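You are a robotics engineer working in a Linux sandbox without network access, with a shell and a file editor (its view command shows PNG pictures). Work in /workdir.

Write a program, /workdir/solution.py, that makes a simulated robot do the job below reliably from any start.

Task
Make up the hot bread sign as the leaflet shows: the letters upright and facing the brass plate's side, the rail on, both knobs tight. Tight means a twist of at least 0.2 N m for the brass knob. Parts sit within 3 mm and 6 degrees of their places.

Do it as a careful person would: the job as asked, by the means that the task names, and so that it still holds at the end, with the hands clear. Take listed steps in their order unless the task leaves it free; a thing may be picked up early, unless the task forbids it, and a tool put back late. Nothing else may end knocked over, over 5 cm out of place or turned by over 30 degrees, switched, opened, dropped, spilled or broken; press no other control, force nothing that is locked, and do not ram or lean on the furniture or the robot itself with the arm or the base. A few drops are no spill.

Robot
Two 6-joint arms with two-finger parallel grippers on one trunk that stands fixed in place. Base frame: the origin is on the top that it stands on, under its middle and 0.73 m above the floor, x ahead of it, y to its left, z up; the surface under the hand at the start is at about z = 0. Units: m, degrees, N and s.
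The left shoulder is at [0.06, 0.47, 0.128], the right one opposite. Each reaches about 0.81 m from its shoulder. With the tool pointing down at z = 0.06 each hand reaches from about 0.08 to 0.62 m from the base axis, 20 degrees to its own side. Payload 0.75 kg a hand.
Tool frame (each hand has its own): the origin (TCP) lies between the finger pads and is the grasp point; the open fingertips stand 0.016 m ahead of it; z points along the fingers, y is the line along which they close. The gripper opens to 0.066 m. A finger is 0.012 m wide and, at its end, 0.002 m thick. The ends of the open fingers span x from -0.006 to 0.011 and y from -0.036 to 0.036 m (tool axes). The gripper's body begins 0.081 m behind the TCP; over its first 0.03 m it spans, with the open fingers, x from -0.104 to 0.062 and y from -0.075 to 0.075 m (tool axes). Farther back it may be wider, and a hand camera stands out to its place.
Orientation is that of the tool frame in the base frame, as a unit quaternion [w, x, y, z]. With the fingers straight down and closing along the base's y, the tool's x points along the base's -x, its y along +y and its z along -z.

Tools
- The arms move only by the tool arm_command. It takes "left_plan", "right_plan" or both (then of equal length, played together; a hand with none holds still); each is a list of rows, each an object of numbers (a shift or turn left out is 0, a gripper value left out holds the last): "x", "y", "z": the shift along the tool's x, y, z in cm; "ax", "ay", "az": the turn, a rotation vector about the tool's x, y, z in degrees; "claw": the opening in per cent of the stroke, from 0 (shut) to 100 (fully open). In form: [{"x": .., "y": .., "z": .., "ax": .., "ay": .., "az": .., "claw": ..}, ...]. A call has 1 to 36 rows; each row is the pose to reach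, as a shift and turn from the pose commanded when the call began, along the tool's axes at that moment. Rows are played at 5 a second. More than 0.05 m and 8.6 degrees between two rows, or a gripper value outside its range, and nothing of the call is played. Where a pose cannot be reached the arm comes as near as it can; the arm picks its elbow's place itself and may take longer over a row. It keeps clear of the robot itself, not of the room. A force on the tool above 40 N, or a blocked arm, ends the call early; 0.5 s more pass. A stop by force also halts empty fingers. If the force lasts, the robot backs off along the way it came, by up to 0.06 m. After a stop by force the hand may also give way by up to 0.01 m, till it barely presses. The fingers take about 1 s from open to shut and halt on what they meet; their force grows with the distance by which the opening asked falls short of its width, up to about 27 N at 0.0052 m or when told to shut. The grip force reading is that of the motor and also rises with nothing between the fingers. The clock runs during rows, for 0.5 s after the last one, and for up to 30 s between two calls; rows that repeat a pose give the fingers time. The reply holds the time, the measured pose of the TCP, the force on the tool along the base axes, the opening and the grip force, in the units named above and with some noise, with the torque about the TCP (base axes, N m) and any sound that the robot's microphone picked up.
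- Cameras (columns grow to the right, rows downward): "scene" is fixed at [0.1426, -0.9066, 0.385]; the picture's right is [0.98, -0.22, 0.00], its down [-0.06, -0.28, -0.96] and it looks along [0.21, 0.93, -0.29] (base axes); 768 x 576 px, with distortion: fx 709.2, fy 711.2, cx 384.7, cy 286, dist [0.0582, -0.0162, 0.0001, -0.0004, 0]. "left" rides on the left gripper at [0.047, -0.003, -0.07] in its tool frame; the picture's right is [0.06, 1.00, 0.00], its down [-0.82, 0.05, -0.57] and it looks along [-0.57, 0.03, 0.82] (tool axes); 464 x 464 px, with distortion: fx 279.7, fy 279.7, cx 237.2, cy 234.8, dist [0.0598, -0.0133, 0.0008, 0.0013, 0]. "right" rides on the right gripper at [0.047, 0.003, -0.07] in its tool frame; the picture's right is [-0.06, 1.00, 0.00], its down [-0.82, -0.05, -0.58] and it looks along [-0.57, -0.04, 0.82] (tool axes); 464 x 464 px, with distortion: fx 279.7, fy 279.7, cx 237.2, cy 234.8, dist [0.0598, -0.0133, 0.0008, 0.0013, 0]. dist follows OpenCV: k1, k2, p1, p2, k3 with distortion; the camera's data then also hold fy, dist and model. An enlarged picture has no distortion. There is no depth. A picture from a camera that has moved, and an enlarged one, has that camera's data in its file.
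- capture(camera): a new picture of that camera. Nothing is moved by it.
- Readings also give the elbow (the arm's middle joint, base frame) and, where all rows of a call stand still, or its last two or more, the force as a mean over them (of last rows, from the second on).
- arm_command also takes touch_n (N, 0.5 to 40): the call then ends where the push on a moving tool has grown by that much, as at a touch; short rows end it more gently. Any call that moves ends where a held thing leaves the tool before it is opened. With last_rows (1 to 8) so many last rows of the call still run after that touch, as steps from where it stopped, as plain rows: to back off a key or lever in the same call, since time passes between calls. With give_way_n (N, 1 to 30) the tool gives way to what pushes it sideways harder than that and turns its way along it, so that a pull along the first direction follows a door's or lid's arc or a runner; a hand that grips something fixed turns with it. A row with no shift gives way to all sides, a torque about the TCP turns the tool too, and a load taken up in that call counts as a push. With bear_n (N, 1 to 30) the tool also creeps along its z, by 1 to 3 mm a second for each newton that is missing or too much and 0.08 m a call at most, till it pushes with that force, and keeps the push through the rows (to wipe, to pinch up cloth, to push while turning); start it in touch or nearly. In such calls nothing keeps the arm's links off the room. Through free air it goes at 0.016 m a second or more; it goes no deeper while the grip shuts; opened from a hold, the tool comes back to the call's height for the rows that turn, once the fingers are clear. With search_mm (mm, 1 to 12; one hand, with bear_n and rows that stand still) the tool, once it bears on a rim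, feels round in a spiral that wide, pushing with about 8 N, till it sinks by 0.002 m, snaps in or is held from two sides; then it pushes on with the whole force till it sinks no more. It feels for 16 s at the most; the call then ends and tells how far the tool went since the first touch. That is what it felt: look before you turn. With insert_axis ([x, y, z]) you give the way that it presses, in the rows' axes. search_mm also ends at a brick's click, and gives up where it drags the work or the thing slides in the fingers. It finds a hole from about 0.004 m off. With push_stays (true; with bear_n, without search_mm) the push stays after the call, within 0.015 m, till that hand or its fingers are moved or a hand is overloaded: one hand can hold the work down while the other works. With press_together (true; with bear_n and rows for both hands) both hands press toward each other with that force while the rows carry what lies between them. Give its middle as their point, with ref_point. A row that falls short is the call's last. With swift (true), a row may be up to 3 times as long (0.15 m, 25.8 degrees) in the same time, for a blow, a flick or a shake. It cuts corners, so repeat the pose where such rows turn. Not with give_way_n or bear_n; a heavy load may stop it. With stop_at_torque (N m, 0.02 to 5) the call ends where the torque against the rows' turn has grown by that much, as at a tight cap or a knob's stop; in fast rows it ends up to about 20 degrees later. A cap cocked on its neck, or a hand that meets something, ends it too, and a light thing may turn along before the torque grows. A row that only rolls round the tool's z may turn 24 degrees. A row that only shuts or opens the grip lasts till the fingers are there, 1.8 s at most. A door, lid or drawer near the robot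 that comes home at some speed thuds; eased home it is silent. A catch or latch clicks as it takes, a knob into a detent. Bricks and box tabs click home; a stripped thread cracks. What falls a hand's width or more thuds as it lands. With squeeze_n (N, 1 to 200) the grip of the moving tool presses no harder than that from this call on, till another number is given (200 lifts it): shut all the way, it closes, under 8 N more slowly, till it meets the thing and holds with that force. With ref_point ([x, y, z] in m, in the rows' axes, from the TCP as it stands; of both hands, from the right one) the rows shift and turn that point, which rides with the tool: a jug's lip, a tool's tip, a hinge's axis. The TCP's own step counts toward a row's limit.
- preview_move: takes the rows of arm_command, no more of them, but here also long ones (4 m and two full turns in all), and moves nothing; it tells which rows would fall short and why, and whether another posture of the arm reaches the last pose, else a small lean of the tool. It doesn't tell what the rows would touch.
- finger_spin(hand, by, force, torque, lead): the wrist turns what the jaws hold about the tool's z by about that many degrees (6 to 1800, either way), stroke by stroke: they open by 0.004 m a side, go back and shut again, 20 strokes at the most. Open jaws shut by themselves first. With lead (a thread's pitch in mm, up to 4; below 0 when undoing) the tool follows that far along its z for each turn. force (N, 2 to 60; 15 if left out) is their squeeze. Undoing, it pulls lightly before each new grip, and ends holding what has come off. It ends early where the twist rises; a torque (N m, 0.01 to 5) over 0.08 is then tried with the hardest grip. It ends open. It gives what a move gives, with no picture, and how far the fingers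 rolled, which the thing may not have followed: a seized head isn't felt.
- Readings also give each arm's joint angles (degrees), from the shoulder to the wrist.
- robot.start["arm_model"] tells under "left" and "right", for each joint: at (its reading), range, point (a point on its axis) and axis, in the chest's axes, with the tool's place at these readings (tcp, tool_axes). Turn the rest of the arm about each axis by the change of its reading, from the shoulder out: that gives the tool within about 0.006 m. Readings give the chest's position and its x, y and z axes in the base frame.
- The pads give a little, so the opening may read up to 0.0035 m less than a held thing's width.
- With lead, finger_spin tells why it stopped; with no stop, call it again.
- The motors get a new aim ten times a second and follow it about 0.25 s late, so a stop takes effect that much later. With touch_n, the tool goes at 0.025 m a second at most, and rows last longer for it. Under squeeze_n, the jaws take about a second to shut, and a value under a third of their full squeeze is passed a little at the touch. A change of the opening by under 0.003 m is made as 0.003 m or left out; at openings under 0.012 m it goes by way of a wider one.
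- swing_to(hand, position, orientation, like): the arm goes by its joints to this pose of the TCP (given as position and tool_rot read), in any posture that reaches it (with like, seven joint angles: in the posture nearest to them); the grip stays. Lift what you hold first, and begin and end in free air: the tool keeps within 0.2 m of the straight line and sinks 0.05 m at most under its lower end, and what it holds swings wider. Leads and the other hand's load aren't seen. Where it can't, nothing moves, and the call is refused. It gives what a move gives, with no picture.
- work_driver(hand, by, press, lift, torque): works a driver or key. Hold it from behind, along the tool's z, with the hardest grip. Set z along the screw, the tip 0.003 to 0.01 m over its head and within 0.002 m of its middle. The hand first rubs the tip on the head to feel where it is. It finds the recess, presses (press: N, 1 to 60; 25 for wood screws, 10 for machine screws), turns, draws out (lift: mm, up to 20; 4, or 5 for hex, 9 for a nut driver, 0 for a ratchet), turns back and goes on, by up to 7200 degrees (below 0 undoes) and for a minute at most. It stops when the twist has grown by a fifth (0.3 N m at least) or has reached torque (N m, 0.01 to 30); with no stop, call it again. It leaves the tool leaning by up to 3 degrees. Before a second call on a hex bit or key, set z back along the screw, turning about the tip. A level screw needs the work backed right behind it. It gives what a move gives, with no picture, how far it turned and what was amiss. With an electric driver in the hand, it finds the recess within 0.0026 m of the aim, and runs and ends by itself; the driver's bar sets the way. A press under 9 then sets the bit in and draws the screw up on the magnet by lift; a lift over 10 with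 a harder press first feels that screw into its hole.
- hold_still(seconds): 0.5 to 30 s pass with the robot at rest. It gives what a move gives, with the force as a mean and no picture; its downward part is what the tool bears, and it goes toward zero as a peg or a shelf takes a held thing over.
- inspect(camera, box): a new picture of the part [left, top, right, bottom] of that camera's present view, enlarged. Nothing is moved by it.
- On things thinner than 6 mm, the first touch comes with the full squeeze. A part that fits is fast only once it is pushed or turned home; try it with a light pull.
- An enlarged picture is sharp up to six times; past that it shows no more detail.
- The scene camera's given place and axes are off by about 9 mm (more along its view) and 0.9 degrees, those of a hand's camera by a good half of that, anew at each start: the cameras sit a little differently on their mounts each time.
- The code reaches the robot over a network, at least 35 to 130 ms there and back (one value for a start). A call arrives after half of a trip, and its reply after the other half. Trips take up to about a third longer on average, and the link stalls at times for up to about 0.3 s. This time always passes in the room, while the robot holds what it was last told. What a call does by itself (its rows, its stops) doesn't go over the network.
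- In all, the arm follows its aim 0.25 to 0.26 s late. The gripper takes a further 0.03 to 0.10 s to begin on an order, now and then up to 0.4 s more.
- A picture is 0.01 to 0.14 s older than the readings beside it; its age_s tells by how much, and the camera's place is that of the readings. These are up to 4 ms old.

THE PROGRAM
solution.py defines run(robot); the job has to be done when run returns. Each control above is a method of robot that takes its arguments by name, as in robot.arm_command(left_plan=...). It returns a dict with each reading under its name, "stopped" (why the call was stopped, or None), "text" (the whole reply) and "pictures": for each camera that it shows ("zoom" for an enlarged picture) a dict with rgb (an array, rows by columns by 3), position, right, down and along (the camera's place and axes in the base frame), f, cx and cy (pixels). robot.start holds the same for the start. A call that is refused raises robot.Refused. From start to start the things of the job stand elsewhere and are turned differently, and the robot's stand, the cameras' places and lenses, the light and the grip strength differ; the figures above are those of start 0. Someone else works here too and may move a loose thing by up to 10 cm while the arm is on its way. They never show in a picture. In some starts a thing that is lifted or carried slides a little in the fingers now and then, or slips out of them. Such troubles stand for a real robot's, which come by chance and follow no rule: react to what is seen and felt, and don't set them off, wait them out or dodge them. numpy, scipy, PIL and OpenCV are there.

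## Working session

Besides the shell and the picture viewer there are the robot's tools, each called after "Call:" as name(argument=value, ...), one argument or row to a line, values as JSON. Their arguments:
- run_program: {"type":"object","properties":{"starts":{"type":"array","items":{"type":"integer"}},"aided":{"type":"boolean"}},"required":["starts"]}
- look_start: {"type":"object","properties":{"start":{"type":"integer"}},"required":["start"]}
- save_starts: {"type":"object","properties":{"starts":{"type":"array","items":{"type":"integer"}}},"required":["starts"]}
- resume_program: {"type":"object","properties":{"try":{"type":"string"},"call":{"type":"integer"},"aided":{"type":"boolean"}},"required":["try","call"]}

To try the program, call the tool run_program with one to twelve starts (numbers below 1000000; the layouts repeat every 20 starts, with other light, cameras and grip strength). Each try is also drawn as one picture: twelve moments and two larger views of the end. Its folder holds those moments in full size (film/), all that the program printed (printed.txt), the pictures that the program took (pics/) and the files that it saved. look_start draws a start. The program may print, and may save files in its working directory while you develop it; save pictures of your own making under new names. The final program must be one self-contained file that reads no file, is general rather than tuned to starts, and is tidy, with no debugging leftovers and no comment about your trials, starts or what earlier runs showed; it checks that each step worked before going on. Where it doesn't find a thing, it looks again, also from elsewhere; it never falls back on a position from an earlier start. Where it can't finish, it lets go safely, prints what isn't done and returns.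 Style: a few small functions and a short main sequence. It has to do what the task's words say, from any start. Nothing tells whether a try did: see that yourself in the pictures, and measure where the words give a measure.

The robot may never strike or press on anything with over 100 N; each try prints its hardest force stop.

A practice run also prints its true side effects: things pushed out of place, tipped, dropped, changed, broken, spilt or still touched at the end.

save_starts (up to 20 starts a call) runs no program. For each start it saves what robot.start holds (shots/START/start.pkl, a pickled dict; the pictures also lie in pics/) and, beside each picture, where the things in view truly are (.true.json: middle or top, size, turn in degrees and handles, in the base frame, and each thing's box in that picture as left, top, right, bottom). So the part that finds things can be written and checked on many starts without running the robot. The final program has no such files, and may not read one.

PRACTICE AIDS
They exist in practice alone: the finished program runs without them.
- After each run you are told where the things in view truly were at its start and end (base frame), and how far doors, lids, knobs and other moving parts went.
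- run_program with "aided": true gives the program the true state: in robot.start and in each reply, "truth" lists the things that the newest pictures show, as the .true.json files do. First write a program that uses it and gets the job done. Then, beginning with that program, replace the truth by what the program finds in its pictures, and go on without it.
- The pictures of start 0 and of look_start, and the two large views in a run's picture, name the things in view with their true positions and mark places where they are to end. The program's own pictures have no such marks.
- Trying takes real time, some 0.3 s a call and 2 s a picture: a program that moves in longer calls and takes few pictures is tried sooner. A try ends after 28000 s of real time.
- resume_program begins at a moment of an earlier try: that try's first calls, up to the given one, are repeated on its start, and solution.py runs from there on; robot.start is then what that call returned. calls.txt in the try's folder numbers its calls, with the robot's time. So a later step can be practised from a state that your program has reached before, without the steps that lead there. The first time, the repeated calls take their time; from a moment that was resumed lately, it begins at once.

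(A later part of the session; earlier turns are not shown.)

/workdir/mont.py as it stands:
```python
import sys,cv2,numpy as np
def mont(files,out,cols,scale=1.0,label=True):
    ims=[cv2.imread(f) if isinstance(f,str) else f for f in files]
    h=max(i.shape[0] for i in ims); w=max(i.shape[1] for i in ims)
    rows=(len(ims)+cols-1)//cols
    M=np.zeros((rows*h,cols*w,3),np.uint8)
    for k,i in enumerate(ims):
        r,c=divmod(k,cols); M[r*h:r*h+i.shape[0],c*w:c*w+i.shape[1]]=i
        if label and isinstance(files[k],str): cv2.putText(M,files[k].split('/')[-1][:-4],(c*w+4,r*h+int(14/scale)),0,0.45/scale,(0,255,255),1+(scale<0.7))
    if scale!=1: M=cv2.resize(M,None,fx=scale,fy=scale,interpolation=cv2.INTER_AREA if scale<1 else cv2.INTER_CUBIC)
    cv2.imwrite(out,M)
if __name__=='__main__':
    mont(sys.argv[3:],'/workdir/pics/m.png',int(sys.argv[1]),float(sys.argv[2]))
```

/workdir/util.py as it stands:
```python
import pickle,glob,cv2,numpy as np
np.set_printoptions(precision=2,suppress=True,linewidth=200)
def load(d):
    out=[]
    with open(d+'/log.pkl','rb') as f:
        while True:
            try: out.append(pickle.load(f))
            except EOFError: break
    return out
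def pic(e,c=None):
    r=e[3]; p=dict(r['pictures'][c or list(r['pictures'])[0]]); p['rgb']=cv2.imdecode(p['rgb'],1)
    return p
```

View /workdir/pics/m.png

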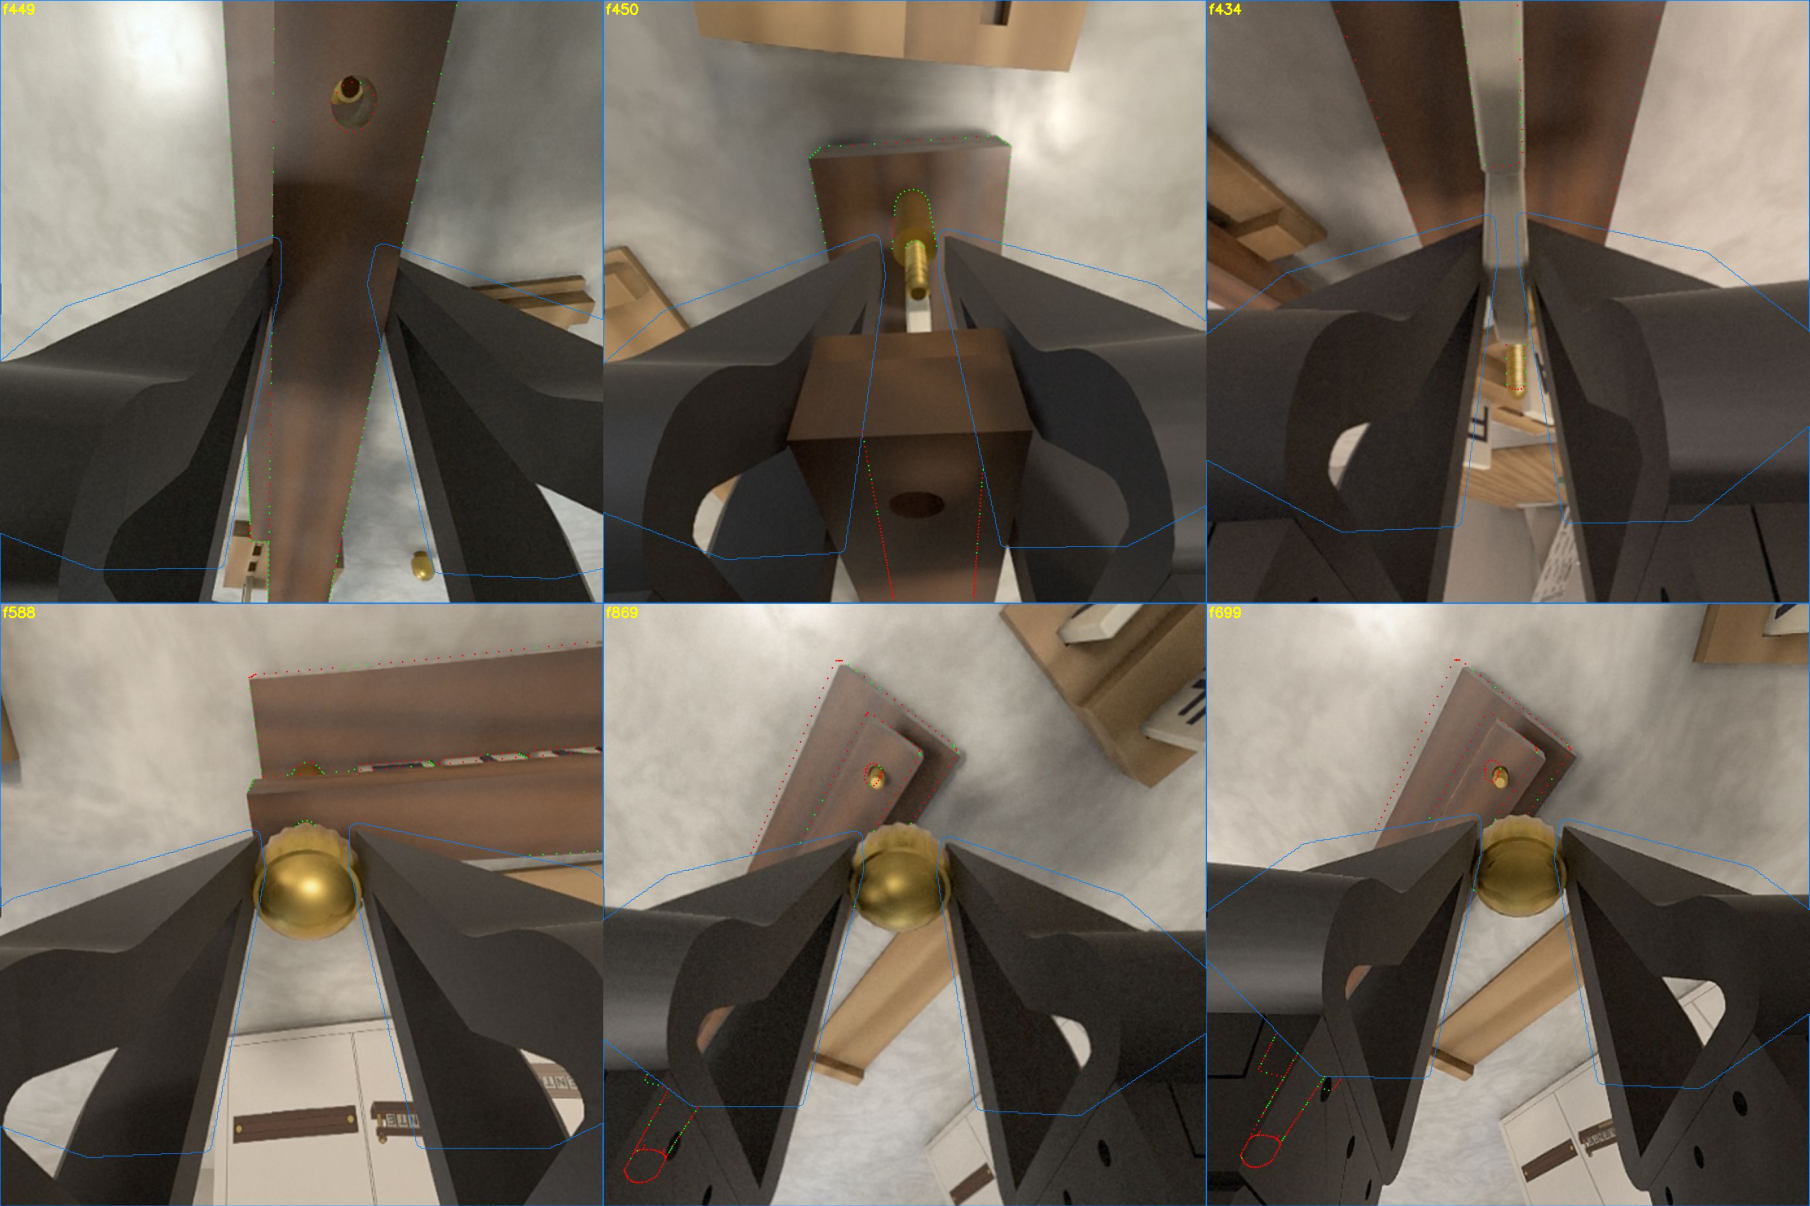

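```bash
cd /workdir && cat > tr.py <<'E'
import sys
from util import *
d,name,a,b=sys.argv[1],sys.argv[2],int(sys.argv[3]),int(sys.argv[4])
for n,c,kw,r in load(d):
    if a<=n<=b and r:
        t=[(list((np.array(t['centre'])*1000).round(1).tolist()),t['yaw'],t['tilt']) for t in r.get('truth',[]) if name in t['name']]
        s=' '.join(f"{k[0]}{(np.array(r[k+'_position'])*1000).round(1).tolist()} F{r[k+'_force']} w{r[k+'_width']*1000:.1f}" for k in('left','right') if k+'_plan' in kw)
        print(n,c[:3],kw.get('camera',''),s,t or '')
E
for s in 103 111; do echo == $s; sed -n '/ROUTE rail/,$p' runs/018_start$s/dev.txt | cut -c1-210 | head -32; done; python3 tr.py runs/018_start103 "sign rail" 425 451
```

```text
== 103
417 ROUTE rail from [368.5 59.7 18. ] [-0. 0. 99.9] stops 0 to [222.5 102.6 70. ] [-0. -0. 87.8] {'left': '[152. -0. 18.5] [180. 0. -0.]', 'right': '[-194. 0. 18.5] [180. 0. 180.]'} 0.1
420 l sees rail 0.86/252 d[0.8 -0.9 0.2] [-0. -0. 0.1] -> [368.8 60.3 18. ] [-0. 0. 99.9]
422 r sees rail 0.80/260 0.80/260 d[0.1 0.1 -0.4] [0. 0.1 0.1] -> [368.9 60.5 18. ] [-0. 0. 100.]
424 l sees rail 0.81/186 0.81/186 d[-0.1 -0.5 0.4] [-0. -0. 0.1] -> [369. 60.5 18. ] [-0. -0. 100.]
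425 r sees rail 0.83/184 0.83/184 d[0. 0.3 -0.4] [0. 0. 0.] -> [368.9 60.5 18. ] [-0. -0. 100.]
426 settle 1 [array([-0.24, -0.83, -0.58]), array([0.47, 0.22, -0.64])]
430 l sees rail 0.92/121 d[0.6 0.2 -0.4] [-0.1 -0.4 -0.1] -> [-151.2 -0.2 18. ] [179.9 0.4 0.1]
431 r sees rail 0.93/106 d[0.1 -1.6 4. ] [0. -1. -0.5] -> [-194.5 -1.6 12.4] [-179.9 1. -179.5]
433 l sees base 0.83/140 0.72/55 d[-0.1 0. -0. ] [-0. 0. 0.3] -> [222.3 102.6 0. ] [0. 0. -92.]
433 l sees rail 0.91/122 d[-0.3 0. -0.4] [0.1 -0.1 -0. ] -> [-151.5 -0.2 18.4] [180. 0.6 0.1]
434 r sees base 0.74/162 0.73/162 d[-0.1 -0.4 0. ] [-0. 0. -0.2] -> [221.9 102.6 0. ] [0. 0. -92.1]
434 r sees rail 0.60/104 0.51/175 d[-0. 0.3 0.9] [0.1 -0.3 0.1] -> [-194.5 -1.2 11.5] [-179.9 1.3 -179.6]
436 settle 2 [array([0.33, 0.12, -0.35]), array([-0.26, -0.24, -0.4 ])]
437 l sees base 0.87/53 d[-0.2 0.1 -0.3] [0. 0.1 -0.1] -> [222. 102.6 0. ] [0. 0. -92.1]
437 l sees rail 0.72/121 0.71/121 d[0.2 0.2 0.1] [-0. -0. -0.1] -> [-151.3 -0.4 18.3] [179.9 0.6 0.2]
438 r sees base 0.86/188 d[-0. -0.1 -0.1] [0. -0. 0.1] -> [222.1 102.7 0. ] [0. 0. -92.1]
438 r sees rail 0.38/99 0.72/77 d[0.7 1.3 15.6] [-1. -0.3 -0.1] -> [-194.9 -0. -4.1] [179.2 1.6 -179.6]
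443 settle 5 [array([0.05, 0.16, -0.76]), array([1.28, -0.72, 3.45])]
444 PUSH [(array([-0.63, 0.24, 0.15]), [0.1, 0.0, 7.2]), (array([-0.05, 0.18, -2.84]), [3.6, 5.1, 13.7])]
445 PUSH [(array([-0.41, -0.35, 4.5 ]), [-2.8, 2.6, 25.4]), (array([1.06, 0.52, 0.28]), [0.0, 4.6, 18.0])]
448 settle 2 [array([-1.09, 1.84, 1.29]), array([0.3 , 0.79, 0.66])]
449 l sees base 0.88/53 d[-0.2 0. -0.3] [0. 0.1 -0. ] -> [222.1 102.8 0. ] [0. 0. -92.1]
449 l sees rail 0.61/106 0.65/103 d[-0.7 -0.6 10. ] [-0. 3.6 0.2] -> [-152.1 0.2 8.3] [179.9 -3. -0. ]
450 r MISSES base 0.42/164 0.41/164 -> [222.1 102.8 0. ] [0. 0. -92.1]
450 TROUBLE the base is no longer where it was
452 REPLY {'stopped': 'stopped in row 8 (left hand): the held thing left the tool; the commanded pose is now the measured one', 'stopped in row 8 (left hand)': 'the held thing left the tool; the commanded pose 
453 TROUBLE the arm fell short: stopped in row 8 (left hand): the held thing left the tool; the commanded pose is now the measured one
453 END real 535 cpu 34
== 111
463 ROUTE rail from [354. 103.4 18. ] [0. 0. 94.3] stops 0 to [230.6 120.5 70.1] [0. -0. 92.6] {'left': '[176. -0. 18.5] [180. 0. -0.]', 'right': '[-194. 0. 18.5] [180. 0. 180.]'} 0.1
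466 l sees rail 0.81/260 0.81/260 d[0.2 1. -0.8] [0. -0.2 -0.3] -> [353.6 103.2 18. ] [0. 0. 94.1]
468 r sees rail 0.80/260 0.81/260 d[-0.7 -0.4 -0.8] [-0. 0.2 -0.1] -> [353.6 103.1 18. ] [0. 0. 94.1]
470 l sees rail 0.81/210 0.82/210 d[0. -0.7 0.1] [-0. -0. 0.] -> [353.8 103.2 18. ] [0. 0. 94.1]
471 r sees rail 0.80/183 0.80/183 d[-0.7 0.8 -0.2] [-0. -0. -0.] -> [353.6 103. 17.9] [-0. 0. 94.]
476 settle 5 [array([0.07, -0.12, 0.61]), array([-0.18, -0.55, -0.4 ])]
480 l sees rail 0.94/145 d[0.8 -0.4 -1.1] [-0.1 -0.5 0.2] -> [-175.6 0.4 20.2] [179.9 0.5 -0.2]
481 r sees rail 0.91/117 d[0.5 0.5 -1.1] [0.2 0.1 0.2] -> [-194.7 0.5 18.7] [-179.8 -0.1 179.9]
483 l sees base 0.76/106 0.76/106 d[-0. -1.3 0.2] [-0.1 -0. 0.1] -> [229.7 120.5 0.1] [-0. 0. -87.2]
483 l sees rail 0.74/144 0.74/144 d[0. -0. 0.3] [-0.2 0.1 -0. ] -> [-175.5 0.5 19.9] [179.7 0.4 -0.2]
484 r sees base 0.85/163 d[-0.2 0.6 0.3] [0. 0.1 -0.1] -> [229.8 120.5 0.1] [-0. 0. -87.2]
484 r sees rail 0.80/121 0.82/120 d[-0.1 -0.5 -2.3] [0.1 0.4 -0.2] -> [-194.5 0.1 21.1] [-179.7 -0.5 -179.9]
486 settle 2 [array([1.65, -0.18, -0.54]), array([0.52, -0.41, 1.16])]
487 l sees base 0.83/171 0.85/171 d[-0.2 0.8 0.2] [0. -0. 0.] -> [230.1 120.6 0.1] [-0. 0. -87.2]
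487 l MISSES rail 0.42/142 0.45/133 -> [-175.5 0.5 19.9] [179.7 0.4 -0.2]
488 r sees base 0.97/197 d[-0.5 -0.4 0.3] [-0. 0.1 0. ] -> [230. 120.8 0.1] [-0. 0. -87.3]
488 r sees rail 0.59/112 0.54/245 d[0.2 -1.3 5.6] [-0.4 -1.6 -0.3] -> [-194.7 -1.2 15.5] [179.9 1.1 -179.7]
493 settle 5 [array([0.24, -0.28, 0.03]), array([-1.04, -0.33, -1.84])]
494 PUSH [(array([-0.2 , -0.6 , -0.41]), [-0.2, 3.1, 6.9]), (array([-1.52, 0.17, -0.62]), [1.9, 1.0, 5.5])]
495 PUSH [(array([0.01, -0.73, 1.46]), [-2.6, 5.4, 18.2]), (array([-1.2 , 0.24, 3.87]), [2.6, 1.5, 15.5])]
498 settle 2 [array([0.91, 0.32, 0.24]), array([-0.23, -0.76, -0.1 ])]
499 l sees base 0.85/172 0.84/173 d[0.2 0.2 0. ] [0. -0. 0.] -> [230.1 120.7 0.1] [-0. 0. -87.2]
499 l MISSES rail 0.30/128 0.50/103 -> [-175.5 0.5 19.9] [179.7 0.4 -0.2]
500 r sees base 0.98/190 d[-0. -0.2 0.1] [-0. 0. 0.] -> [230. 120.7 0.1] [-0. 0. -87.3]
500 r MISSES rail 0.42/102 0.55/244 -> [-194.7 -1.2 15.5] [179.9 1. -179.7]
505 settle 5 [array([-0.11, -0.17, -0.47]), array([-1.29, -1.01, 0.2 ])]
506 PUSH [(array([-0.05, -1.51, 4.82]), [-1.8, 8.0, 24.0]), (array([-0.83, -1.25, 7.56]), [4.7, 5.6, 22.5])]
509 settle 2 [array([0.15, 0.1 , 0.45]), array([-0.76, -0.1 , 1.6 ])]
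510 l sees base 0.82/172 0.84/174 d[-0.1 0. -0. ] [0. 0. 0.] -> [230.1 120.8 0.1] [-0. 0. -87.3]
510 l MISSES rail 0.32/127 0.45/132 -> [-175.5 0.5 19.9] [179.7 0.4 -0.2]
511 r sees base 0.97/190 d[-0.1 -0.2 0.2] [-0. 0. -0.] -> [230. 120.8 0.1] [-0. 0. -87.3]
511 r MISSES rail 0.52/102 0.56/244 -> [-194.7 -1.2 15.5] [179.9 1. -179.7]
425 cap right  [([379.0, 60.0, 26.0], -80.0, 0)]
426 arm  l[351.6, 201.1, 34.8] F[1.2, -1.5, 6.5] w44.0 r[409.9, -124.2, 34.5] F[3.3, 2.6, 5.4] w44.0 [([379.0, 60.0, 26.0], -80.0, 0)]
427 arm  l[351.6, 201.2, 34.5] F[-7.4, 5.7, 0.4] w25.5 r[409.0, -125.4, 33.0] F[-5.9, -6.1, -0.6] w25.5 [([380.0, 60.0, 26.0], -80.0, 0)]
428 arm  l[352.4, 200.7, 60.3] F[1.2, -1.6, -10.6] w25.5 r[409.7, -125.7, 57.9] F[-0.5, -0.7, -9.1] w25.5 [([380.0, 59.0, 51.0], -81.0, 0)]
429 arm  l[352.3, 199.6, 155.6] F[0.9, -2.0, -9.5] w25.5 r[410.3, -126.3, 151.9] F[-0.5, -0.8, -9.2] w25.5 [([381.0, 59.0, 146.0], -80.0, 0)]
430 cap left  [([381.0, 59.0, 146.0], -80.0, 0)]
431 cap right  [([381.0, 59.0, 147.0], -80.0, 0)]
432 arm  l[250.1, 242.1, 167.0] F[10.6, -10.9, 1.2] w25.5 r[236.6, -84.8, 165.8] F[6.3, 15.0, 0.4] w25.5 [([249.0, 101.0, 159.0], -92.0, 0)]
433 cap left  [([249.0, 101.0, 159.0], -92.0, 0)]
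434 cap right  [([248.0, 101.0, 159.0], -92.0, 0)]
435 arm  l[233.9, 244.4, 118.9] F[0.7, -0.1, 5.8] w25.5 r[219.3, -82.2, 118.2] F[2.1, 1.8, 6.6] w25.5 [([232.0, 103.0, 111.0], -92.0, 0)]
436 arm  l[233.7, 243.8, 118.6] F[6.5, -6.2, -0.3] w25.5 r[220.4, -83.2, 117.5] F[4.9, 14.9, -0.5] w25.5 [([233.0, 102.0, 110.0], -92.0, 0)]
437 cap left  [([233.0, 102.0, 110.0], -92.0, 0)]
438 cap right  [([233.0, 102.0, 110.0], -92.0, 0)]
439 arm  l[233.9, 243.7, 114.2] F[0.9, 1.9, 7.0] w25.5 r[222.2, -83.1, 110.4] F[0.5, 4.9, 23.7] w25.9 [([234.0, 102.0, 105.0], -92.0, 0)]
440 arm  r[222.4, -82.7, 109.5] F[1.1, -1.5, 20.4] w25.5 [([234.0, 102.0, 105.0], -92.0, 0)]
441 arm  r[222.2, -82.2, 104.6] F[1.7, 2.1, 17.1] w25.9 [([234.0, 102.0, 105.0], -92.0, 0)]
442 arm  r[222.2, -82.2, 103.2] F[-5.7, -12.0, 9.6] w25.2 [([234.0, 102.0, 105.0], -92.0, 0)]
443 arm  r[222.3, -82.7, 102.7] F[4.9, 10.7, 18.3] w25.5 [([234.0, 102.0, 105.0], -92.0, 0)]
444 arm  l[234.2, 243.2, 107.4] F[0.1, 0.0, 7.2] w25.5 r[221.4, -83.6, 88.8] F[3.6, 5.1, 13.7] w21.5 [([234.0, 102.0, 102.0], -92.0, 1)]
445 arm  l[234.5, 243.6, 88.4] F[-2.8, 2.6, 25.4] w25.5 r[221.1, -82.6, 68.4] F[0.0, 4.6, 18.0] w17.0 [([234.0, 102.0, 91.0], -92.0, 4)]
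446 arm  l[234.4, 243.2, 119.3] F[2.8, -1.1, -10.6] w25.5 r[221.5, -83.2, 99.5] F[-0.9, -1.1, -10.0] w17.0 [([234.0, 102.0, 122.0], -92.0, 4)]
447 arm  r[221.8, -83.9, 103.2] F[-0.2, 1.8, -11.1] w17.0 [([234.0, 102.0, 125.0], -92.0, 4)]
448 arm  l[232.6, 242.9, 120.1] F[-0.6, -3.7, 7.3] w25.5 [([233.0, 102.0, 124.0], -92.0, 5)]
449 cap left  [([233.0, 102.0, 124.0], -92.0, 5)]
450 cap right  [([233.0, 102.0, 124.0], -92.0, 5)]
451 arm  l[233.7, 241.0, 192.8] F[2.9, -5.8, -10.3] w25.5 [([234.0, 101.0, 167.0], -92.0, 7)]
```

```bash
cd /workdir && for s in 109 102; do echo == $s; sed -n '/ROUTE knob/,$p' runs/018_start$s/dev.txt | cut -c1-190 | head -24; done; echo == 108;  sed -n '/ROUTE knob/,$p' runs/018_start108/dev.txt | cut -c1-150 | grep -v settle | head -40
```

```text
== 109
405 ROUTE knob from [405.8 -206.7 -0. ] [-0. -0. 2.4] stops 0 to [202.1 -259.2 91. ] [0. 0.1 -1.2] {'right': '[0. 0. 21.] [180. 0. 180.]'} 0.2
410 r sees knob 0.93/62 d[-1.7 0. -0.1] [-0. 0.1 1.4] -> [404.6 -206.7 -0. ] [-0. -0. 3.8]
412 r sees knob 0.77/62 0.66/62 d[-0.9 0.5 -0.5] [-0. -0. 2.] -> [404. -206.4 -0.1] [-0. -0. 5.8]
415 settle 3 [array([-0.33, 0.37, 0.94])]
419 r sees knob 0.79/38 0.92/38 d[2.6 0.3 -1.5] [0.2 -0.8 0.1] -> [-3. 0.3 23.6] [-179.8 0.8 179.9]
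423 r sees base 0.79/165 0.78/165 d[0.2 -1.6 -0.3] [-0.2 -0. 0.1] -> [205.5 -67.2 0.2] [-0.1 0. -91.2]
423 r sees knob 0.86/38 d[-0.4 -0.1 0.1] [0. 1.4 0. ] -> [-2.6 0.2 23.5] [-179.8 -0.7 179.9]
424 settle 1 [array([-0.47, -0.57, -0.52])]
425 r sees base 0.61/147 0.61/147 d[-0.2 -0.2 -0.3] [0. -0.1 0.1] -> [205.4 -67. 0.2] [-0.1 0. -91.2]
425 r sees knob 0.87/38 d[-0.2 -0.1 0. ] [-0.3 0.5 0.1] -> [-2.4 0.2 23.5] [179.9 -1.2 179.7]
429 settle 4 [array([-0.41, 0.36, 0.07])]
430 PUSH [(array([0.65, 0.16, -0.02]), [0.8, 1.0, 6.8])]
431 PUSH [(array([0.59, 0.17, 2. ]), [3.5, -0.5, 17.8])]
436 let go at [193.3 -1.7 90.3] [1.4 1.6 2.7] [(0.0245, [5.0, 5.1, -0.6])] [9, 5, 4, 1]
438 twists [-7]
439 r sees base 0.62/162 0.61/162 d[0.1 -0.6 -0.2] [-0. 0.1 -0.4] -> [205. -67. 0.2] [-0.1 0. -91.6]
441 settle 2 [array([0.29, 0.51, -0.37])]
461 let go at [193. 0.1 88.4] [-1.2 0.4 -8.9] [(0.0243, [-0.2, 1.6, -0.2])] [6, 3, 8, 12, 16, 14, 13, 12, 4, 9, 6, 7, 8, 9, 3, 4, 5, 2]
463 twists [-2]
464 r MISSES base 0.52/181 0.59/181 -> [205. -67. 0.2] [-0.1 0. -91.6]
465 settle 1 [array([0.33, 0.5 , -0.15])]
484 let go at [192.9 1.1 87.1] [-0.6 0.9 -5.2] [(0.0238, [-0.3, 2.2, -0.3])] [8, 7, 3, 18, 18, 10, 11, 9, 3, 5, 12, 10, 16, 10, 9, 1, -6]
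486 twists [-5]
487 r MISSES base 0.50/180 0.55/181 -> [205. -67. 0.2] [-0.1 0. -91.6]
== 102
538 ROUTE knob from [185.7 -420.4 -0. ] [-0. -0. 0.5] stops 0 to [196.4 -163.1 90.7] [-0.1 0. 73.2] {'right': '[0. 0. 21.] [-180. 0. -150.]'} 0.2
543 r sees knob 0.83/62 0.82/62 d[0.3 -1.1 -0.1] [-0.1 -0.1 -0.3] -> [185.8 -420.7 -0. ] [0. -0. 0.2]
544 REPLY {'right hand out of reach, approached as far as the arm can': "row 9 (row 9: the arm would meet the robot's body; short by 0.007 m and 0.0 degrees)"}
545 TROUBLE the arm fell short: None
546 ROUTE knob from [185.8 -420.7 -0. ] [0. -0. 0.2] stops 0 to [196.4 -163.1 90.8] [-0.1 0. 73.2] {'right': '[0. 0. 21.] [-180. 0. -150.]'} 0.2
549 r sees knob 0.84/62 0.89/62 d[0.5 -0.2 0. ] [-0. -0.1 -0. ] -> [185.9 -420.8 -0. ] [0. -0. 0.1]
550 REPLY {'right hand out of reach, approached as far as the arm can': "row 9 (row 9: the arm would meet the robot's body; short by 0.003 m and 0.0 degrees)"}
551 r sees knob 0.77/62 0.79/62 d[0.2 -0.6 -0.1] [-0. -0. -0.8] -> [186. -421. -0.] [0. -0. -0.7]
552 REPLY {'right hand out of reach, approached as far as the arm can': "row 2 (row 2: the arm would meet the robot's body; short by 0.003 m and 0.0 degrees)"}
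553 TROUBLE a call was refused: it found no way there; nothing moved
554 ROUTE knob from [186. -421. -0.] [0. -0. -0.7] stops 0 to [196.5 -163.1 90.8] [-0.1 0. 73.2] {'right': '[0. 0. 21.] [-180. 0. -150.]'} 0.1
558 r sees knob 0.82/62 0.84/62 d[0.6 0.1 0. ] [0. -0.1 -0.2] -> [186.1 -421. -0. ] [0. -0. -0.9]
559 REPLY {'right hand out of reach, approached as far as the arm can': "row 10 (row 10: the arm would meet the robot's body; short by 0.011 m and 0.0 degrees)"}
560 r sees knob 0.87/62 d[0.1 -0.7 -0.3] [-0. -0. -0.9] -> [186.2 -421.2 -0. ] [0. -0. -1.7]
561 REPLY {'right hand out of reach, approached as far as the arm can': "row 2 (row 2: the arm would meet the robot's body; short by 0.009 m and 1.0 degrees)"}
562 TROUBLE the arm fell short: None
563 ROUTE knob from [186.2 -421.2 -0. ] [0. -0. -1.7] stops 0 to [196.5 -163. 90.8] [-0.1 0. 73.2] {'right': '[0. 0. 21.] [-180. 0. -150.]'} 0.1
566 r sees knob 0.82/62 0.85/62 d[0.6 0.4 0. ] [0.1 -0.1 -0. ] -> [186.3 -421.1 -0. ] [0. -0. -1.8]
567 REPLY {'right hand out of reach, approached as far as the arm can': "row 9 (row 9: the arm would meet the robot's body; short by 0.004 m and 0.0 degrees)"}
568 r sees knob 0.80/62 0.87/62 d[0.4 -0.4 -0. ] [-0. -0. -0.6] -> [186.4 -421.2 -0.1] [0. -0. -2.4]
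569 REPLY {'right hand out of reach, approached as far as the arm can': "row 1 (row 1: the arm would meet the robot's body; short by 0.005 m and 1.0 degrees)"}
570 TROUBLE the arm fell short: None
571 ROUTE knob from [186.4 -421.2 -0.1] [0. -0. -2.4] stops 0 to [196.6 -163. 90.8] [-0.1 0. 73.2] {'right': '[0. 0. 21.] [-180. 0. -150.]'} 0.2
575 r sees knob 0.80/62 0.84/62 d[0.5 0.6 0. ] [0.1 -0.1 -0.1] -> [186.5 -421.1 -0.1] [0. -0. -2.5]
== 108
504 ROUTE knob from [476.4 -168. -0. ] [0. 0. -5.5] stops 0 to [238.4 -72.7 90.9] [0. -0. 31.] {'right': '[0. 0. 21.] [180. 0. 150.]'} 0.2
509 r sees knob 0.79/62 1.00/62 d[-3.5 -0.9 -0.2] [-0. -0. -1.1] -> [472.8 -168.5 -0.1] [-0. -0. -6.6]
511 r sees knob 0.55/62 0.56/62 d[-0.3 1.5 -0.2] [-0.1 -0. 5.1] -> [472.6 -167.3 -0.1] [-0. -0. -1.5]
518 r sees knob 0.50/36 0.93/38 d[1.6 -0.9 -4.6] [-1.2 -2.1 0.1] -> [-2. 0. 25.9] [178.8 2.1 149.9]
522 r sees base 0.87/180 d[0.4 -1.7 -0.2] [-0.1 -0. 0. ] -> [234.6 119.3 0.1] [-0. 0.1 -89.1]
522 r sees knob 0.92/38 d[-0. 0. -0.2] [0.2 0.3 0.1] -> [-2. 0. 26.1] [179. 1.9 149.9]
524 r sees base 0.74/134 0.78/134 d[0.1 0.3 -0.5] [0.2 -0. -0.1] -> [234.4 119.2 0.1] [0. 0.1 -89.2]
524 r sees knob 0.92/38 d[-0.1 0. -0. ] [0.2 0.4 0.1] -> [-1.9 0. 26.1] [179.3 1.5 149.8]
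528 PUSH [(array([0.96, 0.07, -0.81]), [2.9, 2.3, 6.5])]
529 PUSH [(array([1.04, 0.02, 1.29]), [5.2, 8.7, 5.8])]
534 let go at [192.6 -0.1 89.8] [-1.5 -0.6 32.4] [(0.0243, [3.1, 6.0, 0.7])] [7, 3, 5, -1]
536 twists [0]
537 r sees base 0.62/164 0.62/164 d[-0.5 -1.4 0.2] [-0.1 0.1 0.2] -> [233.8 119.5 0.1] [0. 0.1 -89.1]
556 let go at [192.7 0.9 89.5] [0.8 -0.8 28.5] [(0.0244, [0.5, 1.4, 0.1])] [4, 0, 5, 6, 10, 4, 6, 7, 11, 6, 8, 6, 8, 2, 3]
558 twists [-3]
559 r sees base 0.80/158 0.79/158 d[-0.6 -1.6 0.3] [-0.1 0.1 0.3] -> [233.2 119.7 0.1] [-0. 0.1 -88.9]
576 let go at [192.3 0.6 88.9] [0.8 -1. 36.5] [(0.0244, [1.4, 5.6, 2.3])] [4, -3, 0, 9, 5, 3, 4, 1, 5, 6, 8, 7, -2, 1]
578 twists [0]
579 r sees base 0.76/157 0.77/157 d[-0.1 -1.1 0.4] [-0.1 0.1 0.3] -> [232.7 119.7 0.1] [-0. 0.1 -88.7]
598 let go at [192.8 0.3 87.9] [0.7 -0.4 23.3] [(0.0243, [1.4, 7.3, 5.5])] [3, -1, 8, 11, 11, 9, 1, 8, 2, 2, 3, 8, -3, 11, 4, 3]
600 twists [2]
601 r sees base 0.74/157 0.76/157 d[-0.4 -0.7 0.3] [-0.1 0.1 0.1] -> [232.4 119.8 0.1] [-0. 0.1 -88.7]
618 let go at [192.3 0.5 87.2] [0.7 -0.8 36.3] [(0.0246, [-2.4, -0.1, 0.6])] [1, 4, -2, 10, 6, 3, 0, 4, 6, 10, 3, 1, -1, 9]
620 twists [-1]
621 r sees base 0.74/152 0.79/152 d[-0. -0.5 0.3] [-0. 0.1 0.1] -> [232.2 119.7 0.1] [-0. 0.1 -88.6]
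640 let go at [192.8 0.7 86.2] [0.9 -0.9 29.5] [(0.0243, [-0.9, 1.0, 0.2])] [1, 2, 9, 12, 6, 11, 10, -1, 8, 3, 2, 7, 3, 6, 3]
642 twists [-4]
643 r sees base 0.79/152 0.78/152 d[-0.2 -0.4 0.3] [-0.1 0.1 0. ] -> [232.1 119.8 0.1] [-0. 0.1 -88.6]
661 let go at [192.5 0.7 85. ] [1.1 -0.9 30.3] [(0.0246, [-1.8, 0.8, -0.4])] [3, 1, 6, 8, 11, 7, 9, 5, 0, 6, 8, 5, 2, 6, 0]
663 twists [-5]
664 r sees base 0.75/153 0.74/153 d[0.4 -0.1 0.4] [-0. 0. -0.1] -> [232.1 119.5 0.1] [-0. 0.1 -88.7]
680 let go at [192.3 1.2 84.2] [-0.9 -2.7 134.9] [(0.0244, [-2.9, -4.3, 0.4])] [-1, 2, -1, 11, 10, 10, -2, 0, 21, 32, 46]
683 r MISSES base 0.54/230 0.58/231 -> [232.1 119.5 0.1] [-0. 0.1 -88.7]
683 r sees knob 0.80/62 0.81/62 d[0.3 -1.8 -1. ] [0. -0.2 0.1] -> [192.9 0.8 84.6] [0. -0.2 120.1]
683 ROUTE knob from [468.1 434.7 -0. ] [-0. -0. -0.] stops 0 to [227.7 311.2 91.4] [0. 0.1 -58.7] {'left': '[0. 0. 21.] [180. 0. 180.]'} 0.2
687 l sees knob 1.00/62 d[-0. -0.4 -0.1] [-0. -0. -1.3] -> [468.1 434.5 -0. ] [-0. -0. -1.3]
689 l sees knob 0.84/62 0.79/62 d[-0.3 0.1 -0.3] [0. -0. 2.1] -> [467.8 434.6 -0.1] [0. -0. 0.8]
695 l sees knob 0.90/34 d[1. -0. 0.1] [-0. -0.4 -0. ] -> [-0.9 -0. 21.5] [180. 0.4 -180. ]
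699 l MISSES base 0.30/287 0.39/287 -> [232.2 119.3 0.2] [-0. 0.1 -88.7]
699 TROUBLE the base is no longer where it was
```

```bash
cd /workdir && sed -n '/^487 /,$p' runs/018_start109/dev.txt | cut -c1-150 | head -14;  python3 tr.py runs/018_start109 "sign base" 484 512 | cut -c1-130 | awk 'NR%3==0'; r=runs/018_start; python3 mont.py 3 0.65 ${r}109/f419.jpg ${r}109/f439.jpg ${r}109/f487.jpg ${r}108/f511.jpg ${r}108/f518.jpg ${r}108/f601.jpg
```

```text
487 r MISSES base 0.50/180 0.55/181 -> [205. -67. 0.2] [-0.1 0. -91.6]
488 settle 1 [array([-0.3 , 0.3 , -0.23])]
510 let go at [194.5 3.4 85.6] [-0.6 0.4 -6.2] [(0.0213, [1.2, 4.0, 0.2])] [9, 7, 9, 23, 14, 9, 13, 17, 7, 4, 9, 17, 13, 15, 19, 10, 9, 5, 7, 6]
512 twists [5]
513 r MISSES base 0.39/182 0.50/182 -> [205. -67. 0.2] [-0.1 0. -91.6]
513 settle 0 [array([0.53, -0.12, 0.1 ])]
514 TROUBLE the fingers do not hold the part
515 ROUTE knob from [199.9 -259. 85.6] [-0.1 -0. -147.1] stops 0 to [199.9 -259. 91. ] [-0.1 0. -91.6] {'right': '[0. 0. 21.] [180. 0. 60.]'} 0.2
518 r sees base 0.68/510 0.77/510 d[2.7 0.3 -1. ] [-0.1 -0.2 -0.4] -> [205.3 -68.6 0.1] [-0.1 0. -91.9]
520 r sees base 0.67/473 0.76/469 d[0.4 -0.1 -0.1] [-0.1 -0. -0. ] -> [205.4 -68.7 0.2] [-0.1 0. -91.9]
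521 settle 1 [array([0.6 , -0.24, -0.32])]
525 r sees knob 0.32/33 0.72/33 d[2.6 4.2 2.4] [4.4 -2.8 -0.2] -> [5.4 0.2 17.9] [-175.6 2.8 60.2]
529 r MISSES base 0.38/208 0.45/163 -> [205.4 -68.7 0.2] [-0.1 0. -91.9]
529 TROUBLE the base is no longer where it was
486 arm  r[198.2, -264.0, 110.4] F[-0.4, -3.1, -3.9] w42.8 [([202.0, -72.0, 48.0], -92.0, 0)]
489 arm  r[202.3, -265.5, 110.5] F[4.0, -2.2, -0.7] w23.1 [([201.0, -72.0, 48.0], -92.0, 0)]
492 arm  r[204.7, -269.9, 110.2] F[5.1, -4.5, 7.7] w22.4 [([201.0, -72.0, 48.0], -92.0, 0)]
495 arm  r[202.4, -272.8, 109.5] F[0.8, -13.2, 10.8] w22.1 [([202.0, -69.0, 48.0], -92.0, 0)]
498 arm  r[199.7, -271.6, 109.5] F[-6.8, -12.4, 8.9] w22.1 [([203.0, -67.0, 48.0], -91.0, 0)]
501 arm  r[196.2, -267.8, 109.3] F[-7.3, -5.1, 4.0] w21.9 [([205.0, -66.0, 48.0], -91.0, 0)]
504 arm  r[196.2, -263.9, 109.3] F[-8.7, -0.5, 0.8] w21.9 [([205.0, -67.0, 48.0], -91.0, 0)]
507 arm  r[197.8, -262.5, 109.4] F[-2.2, 7.1, -0.7] w21.4 [([206.0, -71.0, 48.0], -91.0, 0)]
510 arm  r[200.8, -263.8, 109.0] F[1.2, 4.0, 0.2] w21.3 [([203.0, -77.0, 48.0], -92.0, 0)]
```

View /workdir/pics/m.png

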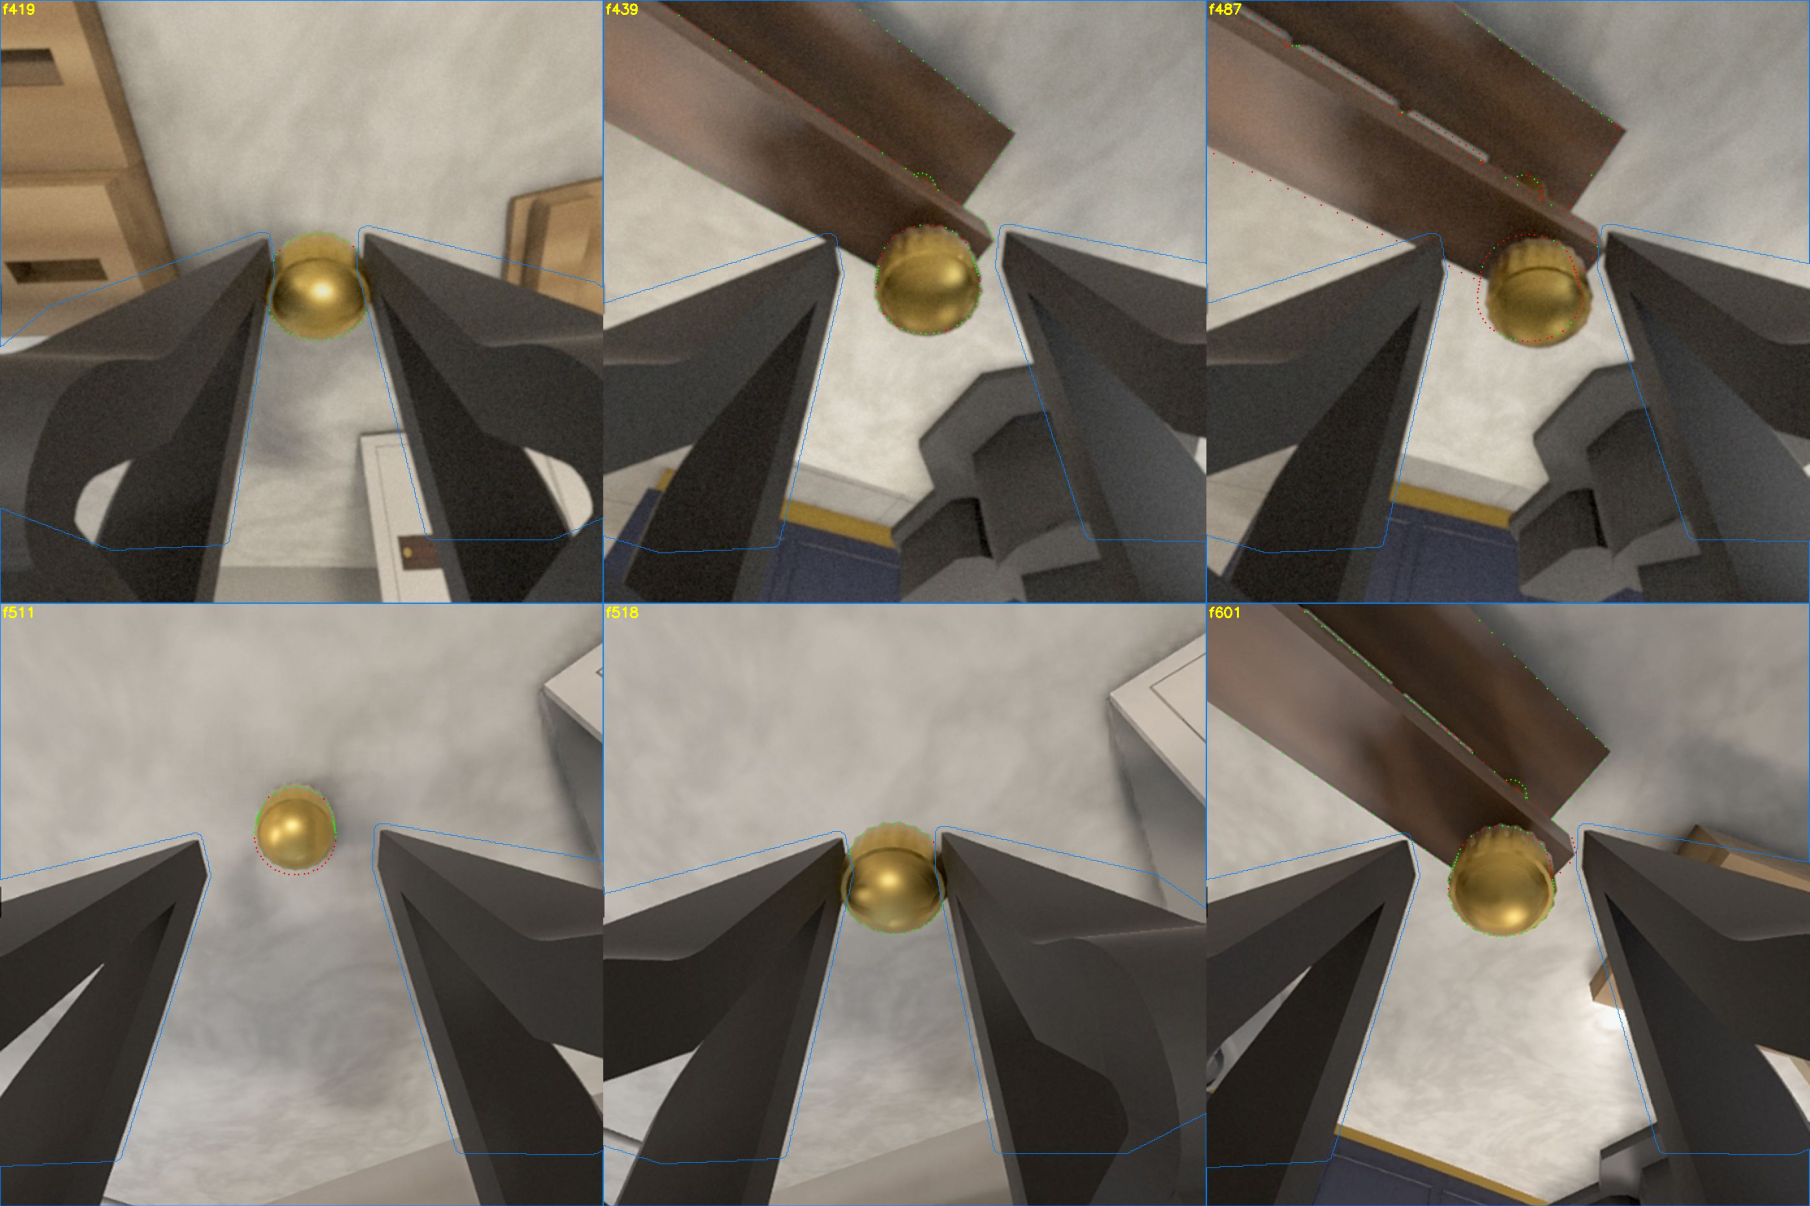

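```bash
cd /workdir && export OMP_NUM_THREADS=1 OPENBLAS_NUM_THREADS=1 && sed -i 's/; m.print=lambda \*a:None/; m.print=lambda *a,**k:print(*a,**k) if k else None/' events.py && time python3 events.py 'runs/018_start10[2-9],runs/018_start111' 2>&1 | tail -30; sed -n '/ROUTE tile T/,/let go/p' runs/018_start102/dev.txt | grep -v "sees base" | cut -c1-130 | tail -n +5 | head -40
```

```text
base      n69 miss0 wide1 cnt447 sh 0.76 0.79 0.94 mm 1.6 6.1 33.8 105:21 108:19
base+kR   n7 miss3 wide1 cnt180 sh 0.38 0.39 0.79 mm 0.3 1.2 1.3 107:869 108:699
base+kR_  n4 miss1 wide1 cnt137 sh 0.62 0.62 0.68 mm 0.4 0.6 0.6 109:425 106:588
base+r    n16 miss0 wide0 cnt126 sh 0.68 0.74 0.84 mm 0.6 1.3 1.6 105:396 108:488
base+r_   n72 miss1 wide0 cnt159 sh 0.42 0.84 0.96 mm 0.2 0.7 1.1 103:450 105:506
base+t    n7 miss0 wide0 cnt354 sh 0.76 0.77 0.91 mm 0.9 1.0 1.1 102:258 106:305
base+t_   n281 miss11 wide4 cnt279 sh 0.0 0.69 0.85 mm 0.4 1.1 11.4 105:81 106:445
baseR     n4 miss1 wide0 cnt352 sh 0.6 0.62 0.72 mm 0.6 1.5 1.7 108:683 107:853
baseR_    n28 miss2 wide0 cnt180 sh 0.5 0.6 0.76 mm 0.4 1.1 1.8 109:513 109:487
base_     n80 miss0 wide0 cnt444 sh 0.61 0.75 0.85 mm 0.4 0.7 1.1 105:137 105:281
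knob      n14 miss0 wide1 cnt62 sh 0.84 0.84 0.87 mm 0.3 1.5 3.9 102:543 102:575
knobH     n5 miss0 wide1 cnt36 sh 0.72 0.77 0.86 mm 0.3 2.6 4.1 109:525 106:585
knobH_    n9 miss0 wide3 cnt36 sh 0.83 0.84 0.9 mm 0.9 3.1 4.7 107:865 106:581
knobS     n2 miss0 wide0 cnt62 sh 0.81 0.81 0.83 mm 1.4 1.9 2.0 108:683 107:853
knob_     n11 miss0 wide0 cnt62 sh 0.55 0.76 0.84 mm 0.7 1.3 1.4 108:511 106:576
rack      n99 miss0 wide1 cnt290 sh 0.8 0.86 0.93 mm 0.8 1.7 6.1 106:170 105:140
rack_     n81 miss0 wide0 cnt211 sh 0.77 0.85 0.9 mm 0.8 1.3 2.5 105:119 105:142
rail      n25 miss0 wide0 cnt258 sh 0.65 0.73 0.81 mm 1.0 2.2 3.2 104:60 106:535
railH     n32 miss0 wide0 cnt123 sh 0.6 0.72 0.85 mm 0.5 1.2 2.6 103:434 109:390
railH_    n71 miss42 wide26 cnt113 sh 0.37 0.49 0.57 mm 0.0 1.9 21.4 107:597 111:533
railS_    n10 miss0 wide0 cnt198 sh 0.64 0.68 0.73 mm 1.1 2.4 2.5 108:503 107:673
rail_     n16 miss0 wide0 cnt194 sh 0.79 0.8 0.84 mm 0.7 1.4 1.8 109:378 105:385
tile      n22 miss0 wide4 cnt86 sh 0.65 0.71 0.83 mm 2.0 6.1 8.6 105:90 111:184
tileH     n45 miss0 wide1 cnt59 sh 0.67 0.83 0.96 mm 0.8 1.1 1.9 107:491 105:291
tileH_    n345 miss1 wide16 cnt60 sh 0.52 0.86 0.95 mm 0.2 1.0 10.4 105:314 106:462
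tileS_    n80 miss0 wide0 cnt58 sh 0.85 0.92 0.98 mm 0.9 5.6 8.0 102:504 105:254
tile_     n22 miss0 wide2 cnt86 sh 0.71 0.75 0.82 mm 0.9 2.6 9.4 111:230 111:99
home tile 80 [-0.13  0.03  0.32] [0.61 0.48 0.63] [1.48 1.31 1.25]
home rail 10 [ 0.44  0.03 -0.18] [0.66 1.18 0.44] [1.09 3.32 1.09]
home knob 20 [ 1.53  0.36 -0.06] [0.72 1.12 0.33] [2.   3.41 1.4 ]
355 l sees tile 1.00/66 d[-0.1 0.2 0.2] [-0.4 -0.1 -0.1] -> [2.4 -0.2 50.7] [179.6 0.1 0.1]
359 l sees tile 0.99/65 d[0.1 0.1 0.4] [0. 0.2 -0. ] -> [2.5 -0.3 50.3] [179.6 -0.1 0.1]
360 settle 1 [array([-0.81, 0.45, 0.21])]
361 l sees tile 0.95/65 d[0. -0. 0.2] [0. 0.2 0.1] -> [2.5 -0.3 50.2] [179.7 -0.3 0. ]
366 settle 5 [array([-0.22, -0.59, 0.74])]
367 PUSH [(array([-0.02, -0.63, 4.93]), [3.0, -3.3, 18.3])]
369 settle 1 [array([-0.29, -0.54, 1.28])]
370 l sees tile 0.97/67 d[0.2 0.5 0.5] [0.6 0.2 0.3] -> [2.7 -0.8 49.7] [-179.7 -0.5 -0.3]
375 settle 5 [array([-0.18, -1.13, 0.78])]
376 PUSH [(array([0.08, -0.04, 4.87]), [4.3, -3.3, 19.5])]
377 settle 0 [array([-0.25, -0.6 , -0.39])]
378 l sees tile 0.97/67 d[0.1 -0. 0.4] [-0.1 0.3 0.1] -> [2.7 -0.8 49.3] [-179.8 -0.8 -0.4]
382 settle 4 [array([0.04, 0.11, 0.25])]
383 PUSH [(array([0.03, -0.66, 5.34]), [0.3, -2.3, 16.7])]
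384 settle 0 [array([0.12, -0.27, -1.73])]
385 l sees tile 0.98/67 d[0.1 0. 0.3] [0.1 0.3 0.2] -> [2.8 -0.8 49. ] [-179.7 -1.1 -0.6]
388 settle 3 [array([0.04, 0.04, -1.24])]
389 PUSH [(array([-0.09, -0.91, 6.27]), [2.0, -3.4, 19.4])]
392 settle 2 [array([-0.56, -1.07, 0.92])]
393 l sees tile 0.98/68 d[-0. 0. 0.3] [0.1 0.4 0.2] -> [2.8 -0.9 48.8] [-179.7 -1.4 -0.8]
396 settle 3 [array([-0.17, -0.14, -0.64])]
397 PUSH [(array([-0.03, -0. , 0.64]), [1.4, -3.1, 6.7])]
398 PUSH [(array([-0.16, 0.04, 3.72]), [2.9, -6.3, 16.3])]
400 settle 1 [array([0.09, 0.88, 0.43])]
401 l sees tile 0.98/68 d[-0.3 -0.3 -0.1] [-0.3 0.2 -0.2] -> [2.5 -0.6 48.8] [180. -1.6 -0.6]
403 settle 2 [array([0.3 , -0.15, -0.01])]
404 PUSH [(array([0.95, -0.96, 6.39]), [2.0, -3.1, 21.2])]
407 settle 2 [array([-1.42, 1.41, 0.45])]
408 l sees tile 0.99/69 d[0.1 0.2 0.2] [0.2 0.1 0.1] -> [2.6 -0.8 48.6] [-179.8 -1.8 -0.7]
411 settle 3 [array([0.33, 0.19, 0.19])]
412 PUSH [(array([1.04, -0.61, -1.63]), [0.3, -1.1, 5.3])]
413 PUSH [(array([1.09, -0.96, 3.86]), [3.1, -6.0, 19.0])]
416 settle 2 [array([0.84, 0.33, -0.53])]
417 l sees tile 0.98/68 d[-0.1 -0.1 -0.1] [-0.1 -0. -0. ] -> [2.5 -0.6 48.7] [-179.9 -1.8 -0.7]
422 settle 5 [array([0.28, -0.68, -0.07])]
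423 PUSH [(array([-1.13, -2.02, 7.03]), [2.7, 0.4, 17.8])]
426 settle 2 [array([0.79, 0.28, -1.01])]
427 l sees tile 0.95/68 d[-0.2 -0.1 -0.1] [-0. 0.1 -0. ] -> [2.3 -0.6 48.9] [-180. -1.8 -0.7]
430 settle 3 [array([-0.31, 0.09, 0.02])]
431 PUSH [(array([-0.75, 0.95, 0.81]), [2.3, -3.7, 5.9])]
real	4m20.951s
user	8m10.934s
sys	0m1.941s
```

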